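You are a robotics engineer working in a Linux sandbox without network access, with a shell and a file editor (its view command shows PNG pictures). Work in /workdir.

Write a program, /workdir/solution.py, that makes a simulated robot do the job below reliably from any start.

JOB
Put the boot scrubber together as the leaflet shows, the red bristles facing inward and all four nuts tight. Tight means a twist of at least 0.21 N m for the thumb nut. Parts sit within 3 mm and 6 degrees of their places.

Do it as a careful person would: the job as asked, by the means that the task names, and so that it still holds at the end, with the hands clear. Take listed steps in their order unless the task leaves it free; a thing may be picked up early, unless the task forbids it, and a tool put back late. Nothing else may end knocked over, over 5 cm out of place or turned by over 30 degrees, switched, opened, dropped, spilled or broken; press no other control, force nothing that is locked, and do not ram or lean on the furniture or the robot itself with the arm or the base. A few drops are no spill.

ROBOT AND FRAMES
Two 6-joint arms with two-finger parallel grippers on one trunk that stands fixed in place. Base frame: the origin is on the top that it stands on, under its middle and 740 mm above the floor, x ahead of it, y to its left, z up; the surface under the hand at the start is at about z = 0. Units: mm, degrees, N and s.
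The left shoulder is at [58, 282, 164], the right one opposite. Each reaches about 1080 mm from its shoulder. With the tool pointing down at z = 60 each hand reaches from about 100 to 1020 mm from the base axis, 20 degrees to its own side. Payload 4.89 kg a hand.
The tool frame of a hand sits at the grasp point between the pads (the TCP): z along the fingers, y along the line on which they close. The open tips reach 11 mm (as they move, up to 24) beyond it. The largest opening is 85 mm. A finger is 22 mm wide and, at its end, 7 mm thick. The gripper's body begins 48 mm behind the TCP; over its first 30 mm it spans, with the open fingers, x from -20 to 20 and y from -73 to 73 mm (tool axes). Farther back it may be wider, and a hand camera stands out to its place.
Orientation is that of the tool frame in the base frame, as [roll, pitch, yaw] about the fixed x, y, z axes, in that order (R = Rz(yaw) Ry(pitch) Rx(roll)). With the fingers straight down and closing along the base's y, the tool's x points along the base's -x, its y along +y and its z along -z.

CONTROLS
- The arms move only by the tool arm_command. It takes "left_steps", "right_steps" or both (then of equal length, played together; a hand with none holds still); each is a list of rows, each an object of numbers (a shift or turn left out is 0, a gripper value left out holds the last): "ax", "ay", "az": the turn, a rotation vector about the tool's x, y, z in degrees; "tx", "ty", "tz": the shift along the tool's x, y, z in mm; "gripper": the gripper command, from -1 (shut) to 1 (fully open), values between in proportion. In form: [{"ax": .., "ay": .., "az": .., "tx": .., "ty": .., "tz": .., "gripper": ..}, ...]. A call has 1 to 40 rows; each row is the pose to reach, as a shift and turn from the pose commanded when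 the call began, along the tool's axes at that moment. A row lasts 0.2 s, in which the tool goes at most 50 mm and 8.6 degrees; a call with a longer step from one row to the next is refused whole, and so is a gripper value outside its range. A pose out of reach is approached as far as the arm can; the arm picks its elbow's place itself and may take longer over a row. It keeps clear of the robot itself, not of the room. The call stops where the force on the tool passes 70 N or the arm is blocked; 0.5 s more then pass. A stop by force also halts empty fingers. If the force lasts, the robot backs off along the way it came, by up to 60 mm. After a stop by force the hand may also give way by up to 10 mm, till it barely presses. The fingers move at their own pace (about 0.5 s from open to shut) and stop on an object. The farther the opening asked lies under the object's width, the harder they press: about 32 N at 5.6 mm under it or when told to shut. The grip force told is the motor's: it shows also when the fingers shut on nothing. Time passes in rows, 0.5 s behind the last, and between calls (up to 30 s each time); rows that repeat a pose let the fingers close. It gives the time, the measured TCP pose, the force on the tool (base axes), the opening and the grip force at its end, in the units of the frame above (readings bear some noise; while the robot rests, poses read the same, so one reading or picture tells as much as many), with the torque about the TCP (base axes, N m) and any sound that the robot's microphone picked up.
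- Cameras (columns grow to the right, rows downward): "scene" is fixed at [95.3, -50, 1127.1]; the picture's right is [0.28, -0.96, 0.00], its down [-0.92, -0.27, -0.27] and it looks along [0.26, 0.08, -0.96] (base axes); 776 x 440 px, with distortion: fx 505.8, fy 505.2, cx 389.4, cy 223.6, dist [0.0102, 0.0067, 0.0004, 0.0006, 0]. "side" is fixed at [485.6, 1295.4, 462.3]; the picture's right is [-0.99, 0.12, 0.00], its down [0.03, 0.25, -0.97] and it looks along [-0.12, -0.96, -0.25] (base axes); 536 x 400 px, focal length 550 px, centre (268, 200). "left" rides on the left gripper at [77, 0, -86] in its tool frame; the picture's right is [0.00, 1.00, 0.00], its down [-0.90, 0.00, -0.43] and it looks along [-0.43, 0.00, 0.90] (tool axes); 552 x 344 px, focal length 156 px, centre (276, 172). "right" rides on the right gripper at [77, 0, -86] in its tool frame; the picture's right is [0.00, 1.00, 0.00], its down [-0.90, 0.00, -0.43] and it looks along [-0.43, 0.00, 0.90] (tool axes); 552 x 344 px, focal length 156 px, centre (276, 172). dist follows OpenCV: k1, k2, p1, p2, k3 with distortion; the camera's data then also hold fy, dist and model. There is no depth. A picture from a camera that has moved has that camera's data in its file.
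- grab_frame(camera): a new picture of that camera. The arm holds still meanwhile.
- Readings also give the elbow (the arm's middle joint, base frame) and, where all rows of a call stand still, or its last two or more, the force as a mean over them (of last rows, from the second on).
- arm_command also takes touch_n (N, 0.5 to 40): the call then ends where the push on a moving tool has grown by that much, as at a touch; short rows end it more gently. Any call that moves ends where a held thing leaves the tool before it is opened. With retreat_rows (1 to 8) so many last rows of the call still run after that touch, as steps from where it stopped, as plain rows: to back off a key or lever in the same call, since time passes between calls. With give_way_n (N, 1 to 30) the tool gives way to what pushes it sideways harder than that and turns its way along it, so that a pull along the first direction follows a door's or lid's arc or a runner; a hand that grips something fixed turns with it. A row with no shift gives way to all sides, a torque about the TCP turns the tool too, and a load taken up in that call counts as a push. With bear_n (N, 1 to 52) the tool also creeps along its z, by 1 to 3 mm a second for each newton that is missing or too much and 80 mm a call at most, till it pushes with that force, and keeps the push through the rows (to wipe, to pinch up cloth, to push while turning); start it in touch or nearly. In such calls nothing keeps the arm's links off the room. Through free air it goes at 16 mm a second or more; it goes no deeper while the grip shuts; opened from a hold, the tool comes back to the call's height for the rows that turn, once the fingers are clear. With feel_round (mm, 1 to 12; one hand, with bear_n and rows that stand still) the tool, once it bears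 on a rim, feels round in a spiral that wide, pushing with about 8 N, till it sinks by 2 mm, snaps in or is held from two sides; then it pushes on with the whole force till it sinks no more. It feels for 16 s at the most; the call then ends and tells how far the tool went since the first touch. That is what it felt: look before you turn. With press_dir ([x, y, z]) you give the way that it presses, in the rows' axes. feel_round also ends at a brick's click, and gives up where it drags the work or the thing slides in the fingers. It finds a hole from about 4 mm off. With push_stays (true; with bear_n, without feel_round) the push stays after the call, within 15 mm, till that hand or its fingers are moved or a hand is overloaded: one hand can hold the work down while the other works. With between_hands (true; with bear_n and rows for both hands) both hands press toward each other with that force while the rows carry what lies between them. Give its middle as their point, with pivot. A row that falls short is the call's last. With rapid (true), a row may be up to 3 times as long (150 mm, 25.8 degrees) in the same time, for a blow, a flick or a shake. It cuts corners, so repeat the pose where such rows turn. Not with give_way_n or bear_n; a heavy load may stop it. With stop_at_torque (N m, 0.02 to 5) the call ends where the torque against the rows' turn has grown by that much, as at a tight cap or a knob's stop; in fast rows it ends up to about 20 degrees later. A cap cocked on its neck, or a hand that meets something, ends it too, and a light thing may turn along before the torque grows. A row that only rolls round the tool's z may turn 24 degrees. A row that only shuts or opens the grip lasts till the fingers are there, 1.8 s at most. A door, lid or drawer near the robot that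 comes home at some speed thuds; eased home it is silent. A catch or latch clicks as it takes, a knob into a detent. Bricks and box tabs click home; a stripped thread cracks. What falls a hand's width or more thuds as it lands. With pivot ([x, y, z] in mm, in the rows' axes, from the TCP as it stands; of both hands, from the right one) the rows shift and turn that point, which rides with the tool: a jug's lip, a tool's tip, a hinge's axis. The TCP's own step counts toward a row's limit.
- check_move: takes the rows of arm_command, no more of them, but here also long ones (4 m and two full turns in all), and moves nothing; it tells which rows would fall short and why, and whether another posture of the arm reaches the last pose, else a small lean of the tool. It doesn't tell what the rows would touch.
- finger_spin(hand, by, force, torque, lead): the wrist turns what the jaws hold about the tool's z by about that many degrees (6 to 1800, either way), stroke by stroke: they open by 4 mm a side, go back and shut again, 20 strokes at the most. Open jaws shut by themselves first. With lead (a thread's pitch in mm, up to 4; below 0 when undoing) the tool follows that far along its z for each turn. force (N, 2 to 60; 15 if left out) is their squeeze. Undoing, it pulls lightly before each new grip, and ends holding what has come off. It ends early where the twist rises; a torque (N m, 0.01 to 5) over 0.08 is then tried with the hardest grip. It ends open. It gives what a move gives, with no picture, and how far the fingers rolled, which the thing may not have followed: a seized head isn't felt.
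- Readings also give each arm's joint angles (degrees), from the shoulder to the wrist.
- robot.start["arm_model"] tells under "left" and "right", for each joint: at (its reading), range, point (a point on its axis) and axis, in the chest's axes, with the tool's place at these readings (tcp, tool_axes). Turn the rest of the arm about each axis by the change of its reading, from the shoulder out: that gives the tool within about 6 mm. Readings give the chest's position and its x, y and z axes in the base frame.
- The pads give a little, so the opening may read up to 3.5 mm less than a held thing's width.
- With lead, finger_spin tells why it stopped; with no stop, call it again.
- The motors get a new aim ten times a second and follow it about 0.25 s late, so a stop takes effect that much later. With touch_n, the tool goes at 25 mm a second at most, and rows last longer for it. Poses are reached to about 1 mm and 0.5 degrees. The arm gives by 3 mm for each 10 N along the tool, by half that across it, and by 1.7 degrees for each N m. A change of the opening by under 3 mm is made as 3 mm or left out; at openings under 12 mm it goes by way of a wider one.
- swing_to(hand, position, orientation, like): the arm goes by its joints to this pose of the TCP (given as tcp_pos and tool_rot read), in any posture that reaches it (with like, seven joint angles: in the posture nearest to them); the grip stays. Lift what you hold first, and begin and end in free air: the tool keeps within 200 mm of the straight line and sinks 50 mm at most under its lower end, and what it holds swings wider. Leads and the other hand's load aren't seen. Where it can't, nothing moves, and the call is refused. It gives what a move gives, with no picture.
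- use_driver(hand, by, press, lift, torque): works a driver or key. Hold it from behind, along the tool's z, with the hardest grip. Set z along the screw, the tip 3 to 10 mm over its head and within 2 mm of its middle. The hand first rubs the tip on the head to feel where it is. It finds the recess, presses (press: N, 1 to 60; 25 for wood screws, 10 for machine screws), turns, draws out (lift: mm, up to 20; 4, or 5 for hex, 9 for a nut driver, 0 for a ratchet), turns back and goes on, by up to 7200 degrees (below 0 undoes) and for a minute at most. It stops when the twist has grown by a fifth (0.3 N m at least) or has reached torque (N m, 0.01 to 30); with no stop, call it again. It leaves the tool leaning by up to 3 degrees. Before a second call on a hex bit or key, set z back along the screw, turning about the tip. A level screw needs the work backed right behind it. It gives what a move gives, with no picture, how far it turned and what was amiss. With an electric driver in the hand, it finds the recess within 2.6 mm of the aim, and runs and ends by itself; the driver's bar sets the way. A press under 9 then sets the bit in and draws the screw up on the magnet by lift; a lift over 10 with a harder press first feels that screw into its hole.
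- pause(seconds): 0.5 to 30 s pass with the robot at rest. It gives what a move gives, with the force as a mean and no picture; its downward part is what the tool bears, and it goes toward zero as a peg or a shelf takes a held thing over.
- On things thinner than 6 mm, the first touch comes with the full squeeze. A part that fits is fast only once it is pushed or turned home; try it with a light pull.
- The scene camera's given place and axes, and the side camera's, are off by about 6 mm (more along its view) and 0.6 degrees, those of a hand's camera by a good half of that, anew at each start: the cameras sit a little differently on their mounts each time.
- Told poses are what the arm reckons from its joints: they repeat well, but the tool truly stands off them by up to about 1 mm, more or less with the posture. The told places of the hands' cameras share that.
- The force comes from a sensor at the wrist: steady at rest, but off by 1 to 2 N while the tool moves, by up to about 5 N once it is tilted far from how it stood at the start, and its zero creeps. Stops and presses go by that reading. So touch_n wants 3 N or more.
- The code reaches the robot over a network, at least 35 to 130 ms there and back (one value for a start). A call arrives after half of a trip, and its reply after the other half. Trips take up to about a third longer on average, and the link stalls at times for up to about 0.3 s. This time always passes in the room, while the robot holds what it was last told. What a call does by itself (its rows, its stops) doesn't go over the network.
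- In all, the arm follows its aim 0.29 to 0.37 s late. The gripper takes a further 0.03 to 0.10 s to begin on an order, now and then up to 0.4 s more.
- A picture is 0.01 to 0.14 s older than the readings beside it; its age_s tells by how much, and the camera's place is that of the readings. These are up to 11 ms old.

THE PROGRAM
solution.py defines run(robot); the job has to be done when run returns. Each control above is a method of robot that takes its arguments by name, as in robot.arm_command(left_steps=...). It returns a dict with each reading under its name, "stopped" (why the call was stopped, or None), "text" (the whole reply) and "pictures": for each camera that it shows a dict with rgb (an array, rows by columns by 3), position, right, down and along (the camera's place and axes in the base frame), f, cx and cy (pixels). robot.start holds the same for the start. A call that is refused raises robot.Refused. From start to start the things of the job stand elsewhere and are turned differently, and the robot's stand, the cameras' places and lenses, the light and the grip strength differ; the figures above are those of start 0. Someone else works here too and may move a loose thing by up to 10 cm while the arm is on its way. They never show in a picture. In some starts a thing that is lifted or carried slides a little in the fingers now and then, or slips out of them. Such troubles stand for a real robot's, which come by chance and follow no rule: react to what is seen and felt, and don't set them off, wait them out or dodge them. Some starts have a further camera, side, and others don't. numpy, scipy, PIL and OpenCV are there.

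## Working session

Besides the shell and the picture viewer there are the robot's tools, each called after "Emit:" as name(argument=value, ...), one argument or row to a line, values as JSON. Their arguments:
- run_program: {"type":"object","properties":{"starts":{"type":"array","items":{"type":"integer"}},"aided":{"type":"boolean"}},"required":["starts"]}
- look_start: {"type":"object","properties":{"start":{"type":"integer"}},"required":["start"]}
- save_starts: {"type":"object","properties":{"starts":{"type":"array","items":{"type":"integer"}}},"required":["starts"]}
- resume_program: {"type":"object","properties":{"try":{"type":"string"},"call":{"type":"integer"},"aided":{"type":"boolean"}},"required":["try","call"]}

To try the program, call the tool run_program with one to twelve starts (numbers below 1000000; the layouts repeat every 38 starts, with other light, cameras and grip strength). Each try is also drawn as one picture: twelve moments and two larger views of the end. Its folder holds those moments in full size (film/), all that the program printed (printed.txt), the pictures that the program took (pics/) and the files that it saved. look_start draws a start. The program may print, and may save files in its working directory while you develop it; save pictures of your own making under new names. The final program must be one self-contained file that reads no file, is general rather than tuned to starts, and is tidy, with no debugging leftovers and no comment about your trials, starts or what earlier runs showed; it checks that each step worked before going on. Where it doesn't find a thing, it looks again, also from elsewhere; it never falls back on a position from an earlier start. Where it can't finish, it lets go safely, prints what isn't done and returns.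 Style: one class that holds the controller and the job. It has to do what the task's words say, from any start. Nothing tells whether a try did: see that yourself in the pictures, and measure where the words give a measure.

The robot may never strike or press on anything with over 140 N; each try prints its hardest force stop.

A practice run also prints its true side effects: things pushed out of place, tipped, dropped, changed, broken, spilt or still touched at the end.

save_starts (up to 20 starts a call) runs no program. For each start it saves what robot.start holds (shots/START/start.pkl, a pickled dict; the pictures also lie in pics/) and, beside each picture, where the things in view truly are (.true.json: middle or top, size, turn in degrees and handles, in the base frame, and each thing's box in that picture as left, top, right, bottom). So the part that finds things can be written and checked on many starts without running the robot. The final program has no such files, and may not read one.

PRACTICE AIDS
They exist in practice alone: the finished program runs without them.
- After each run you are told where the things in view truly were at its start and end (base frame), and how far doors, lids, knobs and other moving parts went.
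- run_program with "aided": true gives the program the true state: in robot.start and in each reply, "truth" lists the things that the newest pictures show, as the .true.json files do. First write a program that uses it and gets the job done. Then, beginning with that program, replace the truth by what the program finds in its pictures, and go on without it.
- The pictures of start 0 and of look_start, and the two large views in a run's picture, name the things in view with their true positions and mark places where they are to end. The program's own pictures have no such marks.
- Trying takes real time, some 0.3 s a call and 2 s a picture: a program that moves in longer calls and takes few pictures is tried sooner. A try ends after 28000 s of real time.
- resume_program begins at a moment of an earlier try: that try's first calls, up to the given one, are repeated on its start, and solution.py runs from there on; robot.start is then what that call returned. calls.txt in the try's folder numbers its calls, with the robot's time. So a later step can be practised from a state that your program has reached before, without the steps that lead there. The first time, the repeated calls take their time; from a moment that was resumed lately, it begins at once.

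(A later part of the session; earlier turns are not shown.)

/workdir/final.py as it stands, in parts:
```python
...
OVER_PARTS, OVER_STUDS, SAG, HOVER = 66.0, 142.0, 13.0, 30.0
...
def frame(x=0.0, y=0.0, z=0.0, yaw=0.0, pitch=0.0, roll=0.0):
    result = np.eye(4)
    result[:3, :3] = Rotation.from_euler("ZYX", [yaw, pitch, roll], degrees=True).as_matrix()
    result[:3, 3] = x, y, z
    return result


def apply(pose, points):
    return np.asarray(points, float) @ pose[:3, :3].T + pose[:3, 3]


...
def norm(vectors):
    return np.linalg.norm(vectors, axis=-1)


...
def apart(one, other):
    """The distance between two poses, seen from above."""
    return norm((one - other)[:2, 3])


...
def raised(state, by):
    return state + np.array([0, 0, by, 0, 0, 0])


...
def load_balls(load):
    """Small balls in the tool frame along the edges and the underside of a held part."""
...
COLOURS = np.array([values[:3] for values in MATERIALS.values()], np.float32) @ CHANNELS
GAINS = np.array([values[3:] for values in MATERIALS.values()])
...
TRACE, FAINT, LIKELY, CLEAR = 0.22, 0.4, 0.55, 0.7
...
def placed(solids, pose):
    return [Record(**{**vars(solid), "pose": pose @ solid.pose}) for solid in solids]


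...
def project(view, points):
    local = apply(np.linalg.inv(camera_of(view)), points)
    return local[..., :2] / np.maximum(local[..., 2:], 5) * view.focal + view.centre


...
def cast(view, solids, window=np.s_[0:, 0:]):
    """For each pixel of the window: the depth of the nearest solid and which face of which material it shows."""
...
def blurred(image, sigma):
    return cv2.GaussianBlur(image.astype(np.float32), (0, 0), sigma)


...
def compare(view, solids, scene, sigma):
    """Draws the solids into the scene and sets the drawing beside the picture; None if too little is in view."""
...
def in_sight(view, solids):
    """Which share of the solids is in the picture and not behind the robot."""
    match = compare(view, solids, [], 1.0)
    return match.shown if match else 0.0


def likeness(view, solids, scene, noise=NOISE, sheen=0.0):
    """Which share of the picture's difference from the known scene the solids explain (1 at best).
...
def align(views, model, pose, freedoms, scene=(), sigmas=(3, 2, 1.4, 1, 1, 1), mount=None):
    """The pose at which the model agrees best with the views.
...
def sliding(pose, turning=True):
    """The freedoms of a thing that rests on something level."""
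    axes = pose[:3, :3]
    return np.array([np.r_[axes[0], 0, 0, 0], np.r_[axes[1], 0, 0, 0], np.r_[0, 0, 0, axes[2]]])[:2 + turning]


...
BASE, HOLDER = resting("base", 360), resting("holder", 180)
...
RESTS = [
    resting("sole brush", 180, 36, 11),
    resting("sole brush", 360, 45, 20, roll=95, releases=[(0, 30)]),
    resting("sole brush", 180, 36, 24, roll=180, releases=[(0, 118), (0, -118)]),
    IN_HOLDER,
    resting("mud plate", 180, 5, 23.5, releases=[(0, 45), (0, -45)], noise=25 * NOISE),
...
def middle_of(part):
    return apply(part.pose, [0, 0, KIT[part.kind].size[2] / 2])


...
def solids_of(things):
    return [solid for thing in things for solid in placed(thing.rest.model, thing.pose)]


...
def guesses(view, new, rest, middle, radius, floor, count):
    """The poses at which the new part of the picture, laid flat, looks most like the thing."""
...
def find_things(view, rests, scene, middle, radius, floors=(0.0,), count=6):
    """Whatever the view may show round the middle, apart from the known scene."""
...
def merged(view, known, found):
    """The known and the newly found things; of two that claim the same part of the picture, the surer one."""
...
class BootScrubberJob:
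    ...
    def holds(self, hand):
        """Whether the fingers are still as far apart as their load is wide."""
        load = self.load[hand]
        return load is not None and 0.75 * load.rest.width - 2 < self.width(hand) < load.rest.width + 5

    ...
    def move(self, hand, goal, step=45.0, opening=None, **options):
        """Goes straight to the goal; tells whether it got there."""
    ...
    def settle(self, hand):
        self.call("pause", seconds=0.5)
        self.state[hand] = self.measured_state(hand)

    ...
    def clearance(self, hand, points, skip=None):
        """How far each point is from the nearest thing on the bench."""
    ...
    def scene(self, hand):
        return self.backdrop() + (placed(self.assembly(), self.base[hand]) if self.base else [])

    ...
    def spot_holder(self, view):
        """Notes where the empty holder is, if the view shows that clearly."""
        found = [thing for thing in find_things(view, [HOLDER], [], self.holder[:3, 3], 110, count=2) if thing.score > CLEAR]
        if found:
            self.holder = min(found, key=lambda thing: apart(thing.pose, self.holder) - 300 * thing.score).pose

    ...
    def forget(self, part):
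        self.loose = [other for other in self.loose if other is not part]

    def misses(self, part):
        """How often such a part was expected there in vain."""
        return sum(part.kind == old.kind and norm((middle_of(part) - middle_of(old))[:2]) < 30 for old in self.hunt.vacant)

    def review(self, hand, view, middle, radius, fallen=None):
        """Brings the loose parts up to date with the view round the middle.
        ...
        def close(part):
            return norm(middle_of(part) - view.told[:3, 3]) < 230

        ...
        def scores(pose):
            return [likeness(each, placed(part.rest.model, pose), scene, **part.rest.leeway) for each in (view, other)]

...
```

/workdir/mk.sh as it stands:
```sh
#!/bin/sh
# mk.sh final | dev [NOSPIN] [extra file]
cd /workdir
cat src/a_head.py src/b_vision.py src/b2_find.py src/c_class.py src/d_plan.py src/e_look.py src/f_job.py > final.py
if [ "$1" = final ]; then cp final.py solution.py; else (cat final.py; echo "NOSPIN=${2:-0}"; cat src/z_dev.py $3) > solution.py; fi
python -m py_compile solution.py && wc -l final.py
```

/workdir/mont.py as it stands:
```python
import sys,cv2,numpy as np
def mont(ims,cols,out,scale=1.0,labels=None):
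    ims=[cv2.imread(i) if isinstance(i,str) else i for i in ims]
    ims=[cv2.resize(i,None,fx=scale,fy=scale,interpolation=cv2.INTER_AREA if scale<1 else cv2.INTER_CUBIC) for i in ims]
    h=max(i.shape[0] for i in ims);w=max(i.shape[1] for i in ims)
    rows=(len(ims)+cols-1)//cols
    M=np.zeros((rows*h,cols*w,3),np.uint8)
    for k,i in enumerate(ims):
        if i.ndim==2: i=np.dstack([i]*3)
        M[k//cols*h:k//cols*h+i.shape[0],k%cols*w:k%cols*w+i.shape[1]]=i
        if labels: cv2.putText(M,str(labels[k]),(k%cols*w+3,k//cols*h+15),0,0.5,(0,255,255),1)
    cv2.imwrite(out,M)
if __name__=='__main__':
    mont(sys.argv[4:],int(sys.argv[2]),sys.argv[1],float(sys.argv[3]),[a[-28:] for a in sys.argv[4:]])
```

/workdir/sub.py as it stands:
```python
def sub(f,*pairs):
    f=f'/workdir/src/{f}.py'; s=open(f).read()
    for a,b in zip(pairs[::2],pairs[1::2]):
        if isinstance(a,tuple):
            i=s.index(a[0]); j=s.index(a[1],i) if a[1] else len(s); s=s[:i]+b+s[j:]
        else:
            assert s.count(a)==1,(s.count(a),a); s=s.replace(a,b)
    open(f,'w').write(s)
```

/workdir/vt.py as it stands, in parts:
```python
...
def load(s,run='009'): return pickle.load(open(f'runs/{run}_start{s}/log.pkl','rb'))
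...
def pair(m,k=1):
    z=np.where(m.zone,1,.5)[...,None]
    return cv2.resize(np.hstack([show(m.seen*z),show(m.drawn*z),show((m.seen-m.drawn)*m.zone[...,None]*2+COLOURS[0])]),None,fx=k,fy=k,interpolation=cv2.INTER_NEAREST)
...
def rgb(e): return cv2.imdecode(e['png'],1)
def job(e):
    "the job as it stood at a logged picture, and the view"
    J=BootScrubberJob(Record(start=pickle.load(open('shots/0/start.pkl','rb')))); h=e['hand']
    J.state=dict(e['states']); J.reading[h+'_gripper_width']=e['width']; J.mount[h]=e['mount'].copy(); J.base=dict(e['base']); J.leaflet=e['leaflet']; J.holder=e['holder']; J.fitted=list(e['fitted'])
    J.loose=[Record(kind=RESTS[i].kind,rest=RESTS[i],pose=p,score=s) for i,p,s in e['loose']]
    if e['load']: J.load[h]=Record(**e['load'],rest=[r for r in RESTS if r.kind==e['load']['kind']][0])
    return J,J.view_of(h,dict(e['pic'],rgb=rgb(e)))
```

```bash
cd /workdir && cat > t26.py <<'E'
from vt import *
# t26.py RUN START REST x y pics...
def rows(run,s,ri,x,y,I,ims,lab):
    L=load(s,run); r=RESTS[ri]
    for i in I:
        e=L[i-1]; J,v=job(e); sc=J.scene(e['hand']); p0=frame(x,y)@r.pose; p=align([v],r.model,p0,sliding(p0,False),sc,(2,1.4,1,1,1))
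        f=find_things(v,[r],sc,np.array([x,y,0.]),170,count=3)
        print(s,i,e['tag'],e['state'].round(),'cam',v.told[:3,3].round(),'like %.2f sight %.2f'%(likeness(v,placed(r.model,p),sc),in_sight(v,placed(r.model,p))),[(middle_of(q).round(),round(float(q.score),2)) for q in f if apart(q.pose,p0)<30])
        im=rgb(e)[...,::-1].copy(); im[~v.valid]=im[~v.valid]//2+np.uint8([0,0,70]); c=project(v,np.array([x,y,10.])).astype(int)
        im=np.pad(im,((90,90),(90,90),(0,0)))[c[1]+30:c[1]+150,c[0]+30:c[0]+150]
        m=compare(v,placed(r.model,p),sc,1); pr=cv2.resize(pair(m),(240,80)) if m else np.zeros((80,240,3),np.uint8)
        ims.append(np.vstack([cv2.resize(im,(240,240)),pr])); lab.append(f'{s}/{i}')
if __name__=='__main__':
    ims=[];lab=[]
    for a in eval(sys.argv[1]): rows(*a,ims,lab)
    mont(ims,6,'v/a.png',1.0,lab)
E
python t26.py "[('019',93,11,88,-304,(106,135,136,139,140)),('019',97,6,162,298,(74,78,83,88)),('019',97,6,349,402,(68,))]"; sed -n '/^2[6-9] /p;/^3[0-4] /p' runs/019_start97/dev.txt | cut -c1-220
```

```text
93 106 inspect [ 129. -238.  158.   60.    0.   -0.] cam [  90. -304.  244.] like 0.40 sight 1.00 [(array([  88., -303.,   10.]), 0.4)]
93 135 search [ 246. -290.  164.  120.    0.   -0.] cam [ 285. -356.  250.] like 0.55 sight 1.00 [(array([  89., -304.,   10.]), 0.55)]
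93 136 inspect [ 108. -230.  158.   75.   -0.   -0.] cam [  89. -304.  245.] like 0.34 sight 1.00 []
93 139 search [  15. -240.  233.  -75.    0.    0.] cam [  -5. -166.  320.] like 0.88 sight 0.97 [(array([  87., -304.,   10.]), 0.88)]
93 140 inspect [ 131. -240.  158.   55.    0.    0.] cam [  88. -303.  245.] like 0.40 sight 1.00 []
97 74 inspect [194. 267.  96. 135.   0.  -0.] cam [249. 212. 182.] like 0.51 sight 0.93 [(array([163., 296.,  23.]), 0.52)]
97 78 pick [179. 243. 171. -40. -23.  14.] cam [135. 252. 278.] like 0.63 sight 1.00 [(array([162., 297.,  23.]), 0.65)]
97 83 inspect [193. 267. 135. -45.   0.   0.] cam [137. 321. 221.] like 0.59 sight 1.00 [(array([162., 297.,  23.]), 0.57)]
97 88 inspect [198. 272. 135. 145.  -0.  -0.] cam [262. 229. 221.] like 0.37 sight 1.00 []
97 68 inspect [308. 413.  98. 165.   0.   0.] cam [383. 394. 184.] like -4.42 sight 1.00 []
26 168 review 170 2.6s + <sol0 [383 211  22] 86 0.82> -
26 168 inspect left <sol0 [384 210  22] 86 0.94> -93.67 -> <sol0 [383 211  22] 86 0.82> true [0.1 1.  0.5] tilt 0 yaw -94.0
27 173 shows left <> [382.9 211.    0.   86.4] 3.50 True -> True d 0.0 like 0.86
28 183 pick left <sol0 [383 211  22] 86 0.82> (0 -58 16.00 0) -> True [383. 211. 104. -94.   0.   0.] w 36.0 direct True
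28 184 TEXT arm_command stopped in row 3 (left hand): the held thing left the tool; the commanded pose is now the measured one
28 184 SHORT [ 0.7  0.2 -0.7  0.   0.1  0. ] [383. 211. 195. -94.   0.   0.]
28 184 INSERT left (0 -58 16.00 0) -> False 
29 187 review 240 7.9s + <sol1 [411 212  18] 93 0.90> -
30 198 review 170 8.4s + <sol1 [409 213  18] 93 0.92> - <mud3 [464 249  32] 88 0.92>
31 212 inspect left <sol1 [411 212  18] 93 0.90> -86.86 -> <sol1 [409 213  18] 93 0.92> true [0.9 0.5 0.2] tilt 90 yaw -87.0
33 236 pick left <sol1 [409 213  18] 93 0.92> (0 -58 16.00 0) -> True [408. 212. 112.  94.   0.   0.] w 44.8 direct False
33 248 TEXT arm_command stopped in row 1 (left hand): the force on the tool passed its limit at 105 N (the readings are from after the stop); the commanded pose is now the measured one
33 248 SHORT [ 1.5 -0.5 20.7 -0.4  0.9  4.3] [405. 230.  71. -60.   0. -65.]
34 257 review 170 8.3s + <sol1 [385 227  18] -63 0.93> <mud3 [467 253  32] 88 0.87> -
34 257 inspect left <sol1 [387 219  80] -60 0.00> -59.80 -> <sol1 [385 227  18] -63 0.93> true [-0.2  1.3  0.2] tilt 95 yaw 116.0
34 257 set_aside left -> True 
```

View /workdir/v/a.png

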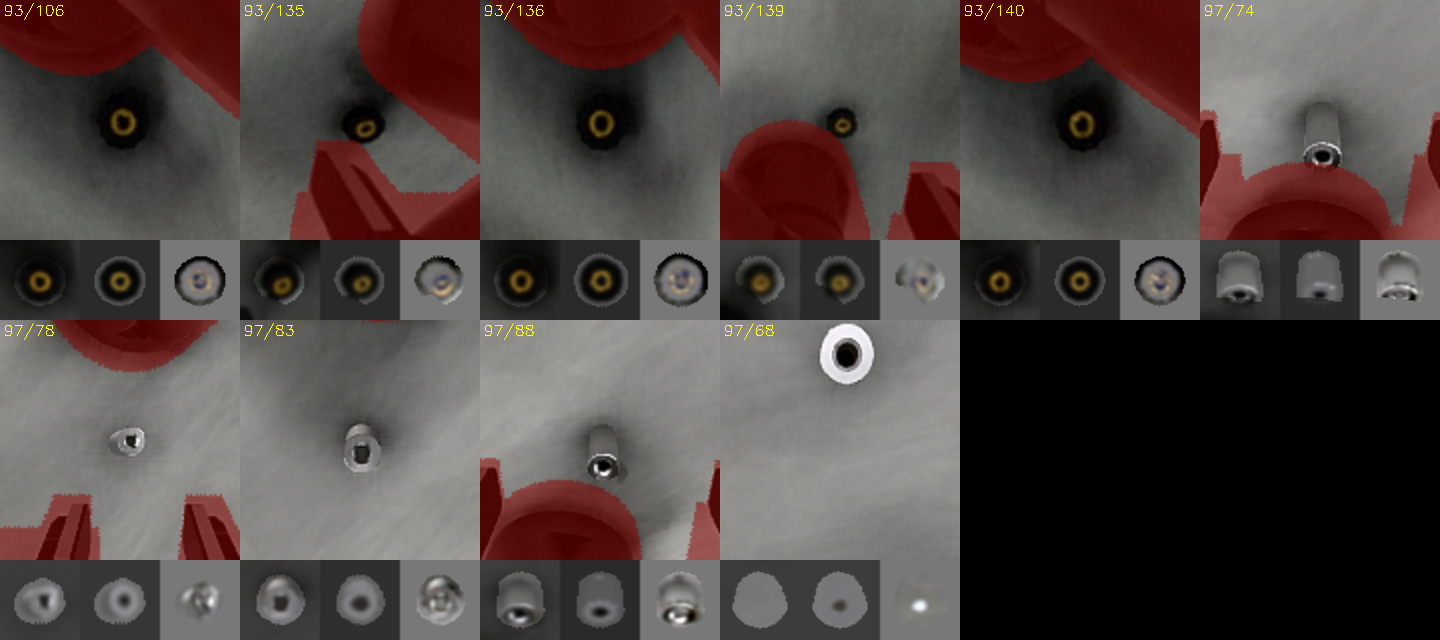

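```bash
cd /workdir && cp -r src old/src_019 && python - <<'E'
from sub import sub
sub('b2_find',
 ('def find_things(','def merged('),
 '''def judged(view, rest, pose, scene):
    """The thing as it fits the view near the pose, with a score for how well it does."""
    pose = align([view], rest.model, pose, sliding(pose, rest.period > 1), scene,
                 (4, 3, 3, 2, 1.4, 1, 1) if rest.size[0] > 100 else (2, 1.4, 1, 1, 1))
    score = likeness(view, placed(rest.model, pose), scene, **rest.leeway)
    return Record(kind=rest.kind, rest=rest, pose=pose, score=max(score, min(score / (1 - rest.glint), CLEAR)), stray=False)


def find_things(view, rests, scene, middle, radius, floors=(0.0,), count=6):
    """Whatever the view may show round the middle, apart from the known scene."""
    depth, faces = cast(view, scene)
    new = np.isinf(depth) | (norm(blurred(view.image - COLOURS[faces // 3], 1.5)) > 0.3)
    things = (judged(view, rest, pose, scene) for rest, floor in itertools.product(rests, floors)
              for pose in guesses(view, new, rest, middle, radius, floor, count))
    return [thing for thing in things
            if thing.score > FAINT and (thing.rest.size[0] > 100 or in_sight(view, solids_of([thing])) > 0.8)]


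''')
sub('e_look',
 '''            return (part.score > (LIKELY if close(part) else 0.48) + 0.12''',
 '''            expected = any(part.rest is old.rest and norm((part.pose - old.pose)[:3, 3]) < 6 for old in before)
            return (part.score > (FAINT if expected else LIKELY if close(part) else 0.48) + 0.12''',
 ('        for part in self.loose:\n            if (close(part)','        found = find_things(view, rests'),
 '''        if fallen and self.holder is not None:
            self.spot_holder(view)
        before, scene, place = self.loose, self.scene(hand), self.base[hand] @ np.linalg.inv(BASE.pose)
        for part in before:
            if (close(part) and norm((middle_of(part) - middle)[:2]) < radius - 20 and not part.stray
                    and any(part.rest is rest for rest in rests) and in_sight(view, solids_of([part])) > 0.85):
                part.score = min(part.score, judged(view, part.rest, part.pose, scene).score, FAINT)
                if part.score < TRACE:
                    self.forget(part)
''',
 '''        heights = (135, 175, 225, 300)[part.stray:]
''','''        heights = np.roll((135, 175, 225, 300)[part.stray:], 2 * self.misses(part))
''',
 '''        self.forget(part)
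        if view:
            self.review(hand, view, top, 170, part.kind if part.stray or not part.rest.upright else None)
''','''        part.score = 0.0
        if view:
            self.review(hand, view, top, 170, part.kind if part.stray or not part.rest.upright else None)
        self.forget(part)
''')
sub('f_job',
 '''        else:
            self.settle(hand)
            self.move(hand, raised(state, HOVER))
        if self.holds(hand):
''','''        self.settle(hand)
        if self.holds(hand):
''')
E
cat t16.py t17.py | head -60; cat > t27.py <<'E'
from vt import *
L=load(97,'019'); e=L[29]; J,v=job(e); p=[q for q in J.loose if 'mud' in q.kind][0]; print(judged(v,p.rest,p.pose,J.scene('left')).score, in_sight(v,solids_of([p])))
L=load(93,'019')
for g in (.7,.5,.35,.2):
  GAINS[0,0]=g; o=[]
  for i in (106,135,136,139,140):
    e=L[i-1]; J,v=job(e); o.append(judged(v,RESTS[11],frame(88,-304),J.scene('right')).score)
  print(g,np.array(o))
E
python t27.py
```

```text
from vt import *
D=pickle.load(open('/tmp/D.pkl','rb'))[int(sys.argv[1])::2]
R=[]
for e in D:
    J,v=job(e); h=e['hand']; sc=J.scene(h); mid=v.told[:3,3]*[1,1,0]
    rests=[r for i,r in enumerate(RESTS) if r.upright or i in(4,6,11)]
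    f=merged(v,[],[p for p in find_things(v,rests,sc,mid,170 if e['tag']=='inspect' else 240,count=3) if p.score>.45 and p.pose[0,3]<J.leaflet[0,3]+180])
    for p in f:
        d=min([norm(t['centre']-middle_of(p)) for t in e['truth'] if t['name']==p.kind]+[999])
        m=compare(v,solids_of([p]),sc,1.0); wo=painted(m.scene_faces,m.seen,m.zone,1.0,leeway=5)
        w=window_of(v,solids_of([p]),10)
        R.append(dict(id=e['id'],r=[i for i,r in enumerate(RESTS) if r is p.rest][0],s=p.score,d=d,far=norm(middle_of(p)-v.told[:3,3]),rest=((m.seen-m.drawn)[m.zone]**2).mean(),whole=((m.seen-wo)[m.zone]**2).mean(),shown=m.shown,p=middle_of(p),paper=(m.scene_faces[m.zone]//3==10).mean(),im=cv2.resize(rgb(e)[w][...,::-1],(90,90))))
pickle.dump(R,open(f'/tmp/R{sys.argv[1]}.pkl','wb'))
from vt import *
R=sum([pickle.load(open(f'/tmp/R{i}.pkl','rb')) for i in (0,1)],[])
for r in range(12):
    T=[x for x in R if x['r']==r and x['d']<15]; F=[x for x in R if x['r']==r and x['d']>=15 and x['s']>(.55 if x['far']<230 else .48)]
    if T or F: print(r,len(T),len(F),'whole T',T and np.percentile([1e4*x['whole'] for x in T],[0,5,50]).round(),'F',F and np.percentile([1e4*x['whole'] for x in F],[25,50,75]).round(),'paper',sum(x['paper']>.2 for x in F),'cut',sum(x['shown']<.8 for x in F))
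F=sorted([x for x in R if x['d']>=15 and x['paper']<.2],key=lambda x:-x['s'])[:39]
mont([x['im'] for x in F],13,'v/a.png',1,[f"{x['r']} {x['s']:.2f}" for x in F])
0.8260234784407442 1.0
0.7 [0.4  0.54 0.34 0.88 0.4 ]
0.5 [0.74 0.72 0.71 0.88 0.73]
0.35 [0.86 0.74 0.85 0.88 0.85]
0.2 [0.89 0.74 0.87 0.88 0.87]
```

```bash
cd /workdir && python - <<'E'
from sub import sub
sub('b_vision','"bench": (1, 1, 1, 0.7, 1.2)','"bench": (1, 1, 1, 0.35, 1.2)')
sub('b2_find','def solids_of(','''def lies_level(part):
    return abs(floor_of(part)) < 0.01


def solids_of(''')
sub('d_plan','abs(floor_of(part)) < 0.01','lies_level(part)')
sub('e_look',
 ('        for part in before:','        tops = {'),
 '''        found = find_things(view, rests, scene, middle, radius, count=radius // 55)
        for part in before:
            if (close(part) and norm((middle_of(part) - middle)[:2]) < radius - 20 and lies_level(part) and not part.stray
                    and in_sight(view, solids_of([part])) > 0.85):
                found.append(judged(view, part.rest, part.pose, scene))
                part.score = min(part.score, found[-1].score, FAINT) * (apart(found[-1].pose, part.pose) < 10)
                if part.score < TRACE:
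                    self.forget(part)
''',
 '''        ray, half = middle_of(part)''','''        if lies_level(part) and self.clearance(hand, outline_of(part), part).min() > 15:
            return min(scores(part.pose)) > TRACE
        ray, half = middle_of(part)''')
sub('d_plan','''        outline = apply(part.pose, load_balls(Record(kind=part.kind, held=np.eye(4)))[:, :3])
''','','passed = outline +','passed = outline_of(part) +')
sub('b2_find','def floor_of(','''def outline_of(part):
    return apply(part.pose, load_balls(Record(kind=part.kind, held=np.eye(4)))[:, :3])


def floor_of(''')
E
ls -la /tmp/D.pkl; cat > t28.py <<'E'
from vt import *
GAINS[0,0]=float(sys.argv[1])
D=pickle.load(open('/tmp/D.pkl','rb'))[::3]
R=[]
for e in D:
    e['loose']=[]; J,v=job(e); h=e['hand']; sc=J.scene(h); mid=v.told[:3,3]*[1,1,0]
    rests=[r for i,r in enumerate(RESTS) if i in(0,3,5,6,7,8,11,12)]
    f=merged(v,[],[p for p in find_things(v,rests,sc,mid,170 if e['tag']=='inspect' else 240,count=3) if p.score>(.55 if norm(middle_of(p)-v.told[:3,3])<230 else .48) and p.pose[0,3]<J.leaflet[0,3]])
    for p in f:
        d=min([norm(t['centre']-middle_of(p)) for t in e['truth'] if t['name']==p.kind]+[999])
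        R.append(([i for i,r in enumerate(RESTS) if r is p.rest][0],d<15,p.score))
R=np.array(R); print(sys.argv[1],len(D),[(int(r),int(((R[:,0]==r)&(R[:,1]==1)).sum()),int(((R[:,0]==r)&(R[:,1]==0)).sum())) for r in np.unique(R[:,0])])
E
(timeout 560 python t28.py 0.7 & timeout 560 python t28.py 0.35; wait)
```

```text
-rw-r--r-- 1 agent agent 79140895 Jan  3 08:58 /tmp/D.pkl
0.35 102 [(0, 26, 3), (3, 9, 0), (6, 37, 0), (7, 2, 1), (8, 35, 1), (11, 33, 0)]
0.7 102 [(0, 26, 3), (3, 9, 0), (6, 37, 0), (7, 2, 1), (8, 34, 2), (11, 33, 0)]
```

```bash
cd /workdir && N=9 W=150 python ev.py 019 89 90 91 92 94 95 96 98; grep -h "finger_spin" runs/019_*/dev.txt | grep stopped | sed 's/.*stopped: //' | sort | uniq -c; for s in runs/019_*/; do awk '/finger_spin/{t+=$7} /tighten/{printf "%d ",t; t=0} END{print ""}' $s/dev.txt; done; python t26.py "[('019',93,11,88,-304,(106,136,140))]"
```

```text
== 019_start89
34 239 set_aside L -> True
47 333 TEXT 2 (L hand): the held thing L the tool;
47 333 SHORT [0.1 0 -0.3 0 0 0 ] [375 365 73 -90]
47 333 INSERT L (100,-58)
63 460 set_aside L -> True
66 477 TEXT 1 (L hand): the held thing L the tool;
66 477 SHORT [0 0.4 -49.1 0 0 0 ] [345 349 123 0]
66 477 INSERT L (-100,58)
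73 531 NOWAY L [470 86 113 118] [232 436 260 165] 2
112 1466 END 14 cpu 146
== 019_start90
34 238 set_aside L -> True
72 519 TEXT heard: thud | 2 (R hand): the held thing L the tool;
72 519 SHORT [0.2 0.2 0.9 0 -0.3 0 ] [491 -171 174 45]
72 519 INSERT R (-87,0)
98 1218 set_aside R -> True
103 1415 END 14 cpu 141
== 019_start91
59 464 set_aside L -> True
77 600 TEXT heard: thud | 4 (R hand): the held thing L the tool;
77 600 SHORT [224.7 -387.3 -0.7 -72.6 0.3 0.2] [154 78 171 -11]
77 600 INSERT R (100,-58)
85 696 set_aside R -> True
94 926 set_aside R -> True
103 1168 set_aside R -> True
112 1414 set_aside R -> True
116 1478 set_aside R -> True
121 1676 END 14 cpu 230
== 019_start92
26 173 INSPECT L <sol0 [503 451 23] 22 0.89> 22.17 -> None
70 544 set_aside R -> True
88 996 TEXT L hand out of reach, approached as far as the arm can: row 2 (row 2: the arm would meet the other arm; short by 3.0 mm and 0.0 degrees)
88 996 NOWAY L [223 -241 97 60] [387 120 171 60] 2
88 996 INSERT L (-100,58)
89 1025 set_aside L -> True
98 1286 set_aside R -> True
103 1480 END 14 cpu 133
== 019_start94
34 256 set_aside L -> True
63 515 set_aside L -> True
77 635 set_aside R -> True
99 1277 PICK R <thu11 [255 -450 10] 0 0.90> (-100,-58) [281 -465 99 -30 -20 0] w 40.0 direct None
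100 1282 INSPECT R <thu11 [255 -450 10] 0 0.90> -30.00 -> None
104 1315 set_aside R -> True
109 1524 END 14 cpu 133
== 019_start95
59 438 set_aside L -> True
70 521 INSPECT R <sid8 [536 -452 18] 27 0.96> 27.09 -> None
94 1164 set_aside R -> True
99 1369 END 14 cpu 113
== 019_start96
56 421 INSPECT R <spa6 [387 -154 23] 0 0.50> -45.00 -> None
60 468 set_aside L -> True
96 1403 END 14 cpu 108
== 019_start98
56 399 INSPECT L <spa6 [201 39 23] 0 0.56> -75.00 -> None
60 435 set_aside L -> True
94 1185 set_aside R -> True
99 1401 END 14 cpu 110
     39 the twist at the wrist rose to the torque asked for
2180 2165 2178 2141 
2182 2178 2176 2177 
2147 2179 2179 2169 
2179 2169 2174 2159 
2169 2179 2140 
2162 2168 2177 2182 
2185 2178 2179 2178 
2164 2168 2176 2173 
2184 2161 2163 2163 
2141 2173 2147 2167 
93 106 inspect [ 129. -238.  158.   60.    0.   -0.] cam [  90. -304.  244.] like 0.87 sight 1.00 [(array([  88., -303.,   10.]), 0.86)]
93 136 inspect [ 108. -230.  158.   75.   -0.   -0.] cam [  89. -304.  245.] like 0.85 sight 1.00 [(array([  88., -303.,   10.]), 0.85)]
93 140 inspect [ 131. -240.  158.   55.    0.    0.] cam [  88. -303.  245.] like 0.85 sight 1.00 [(array([  89., -303.,   10.]), 0.85)]
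```

```bash
cd /workdir && ./mk.sh dev 0 && python mock.py 17 2>&1 | tail -5 && N=8 python ev.py m 17 | cut -c1-200 | tail -12
```

```text
1464 final.py
== m17
34 129 set_aside L -> True
63 269 set_aside L -> True
92 408 set_aside R -> True
101 453 set_aside R -> True
106 480 END 14 cpu 89
```

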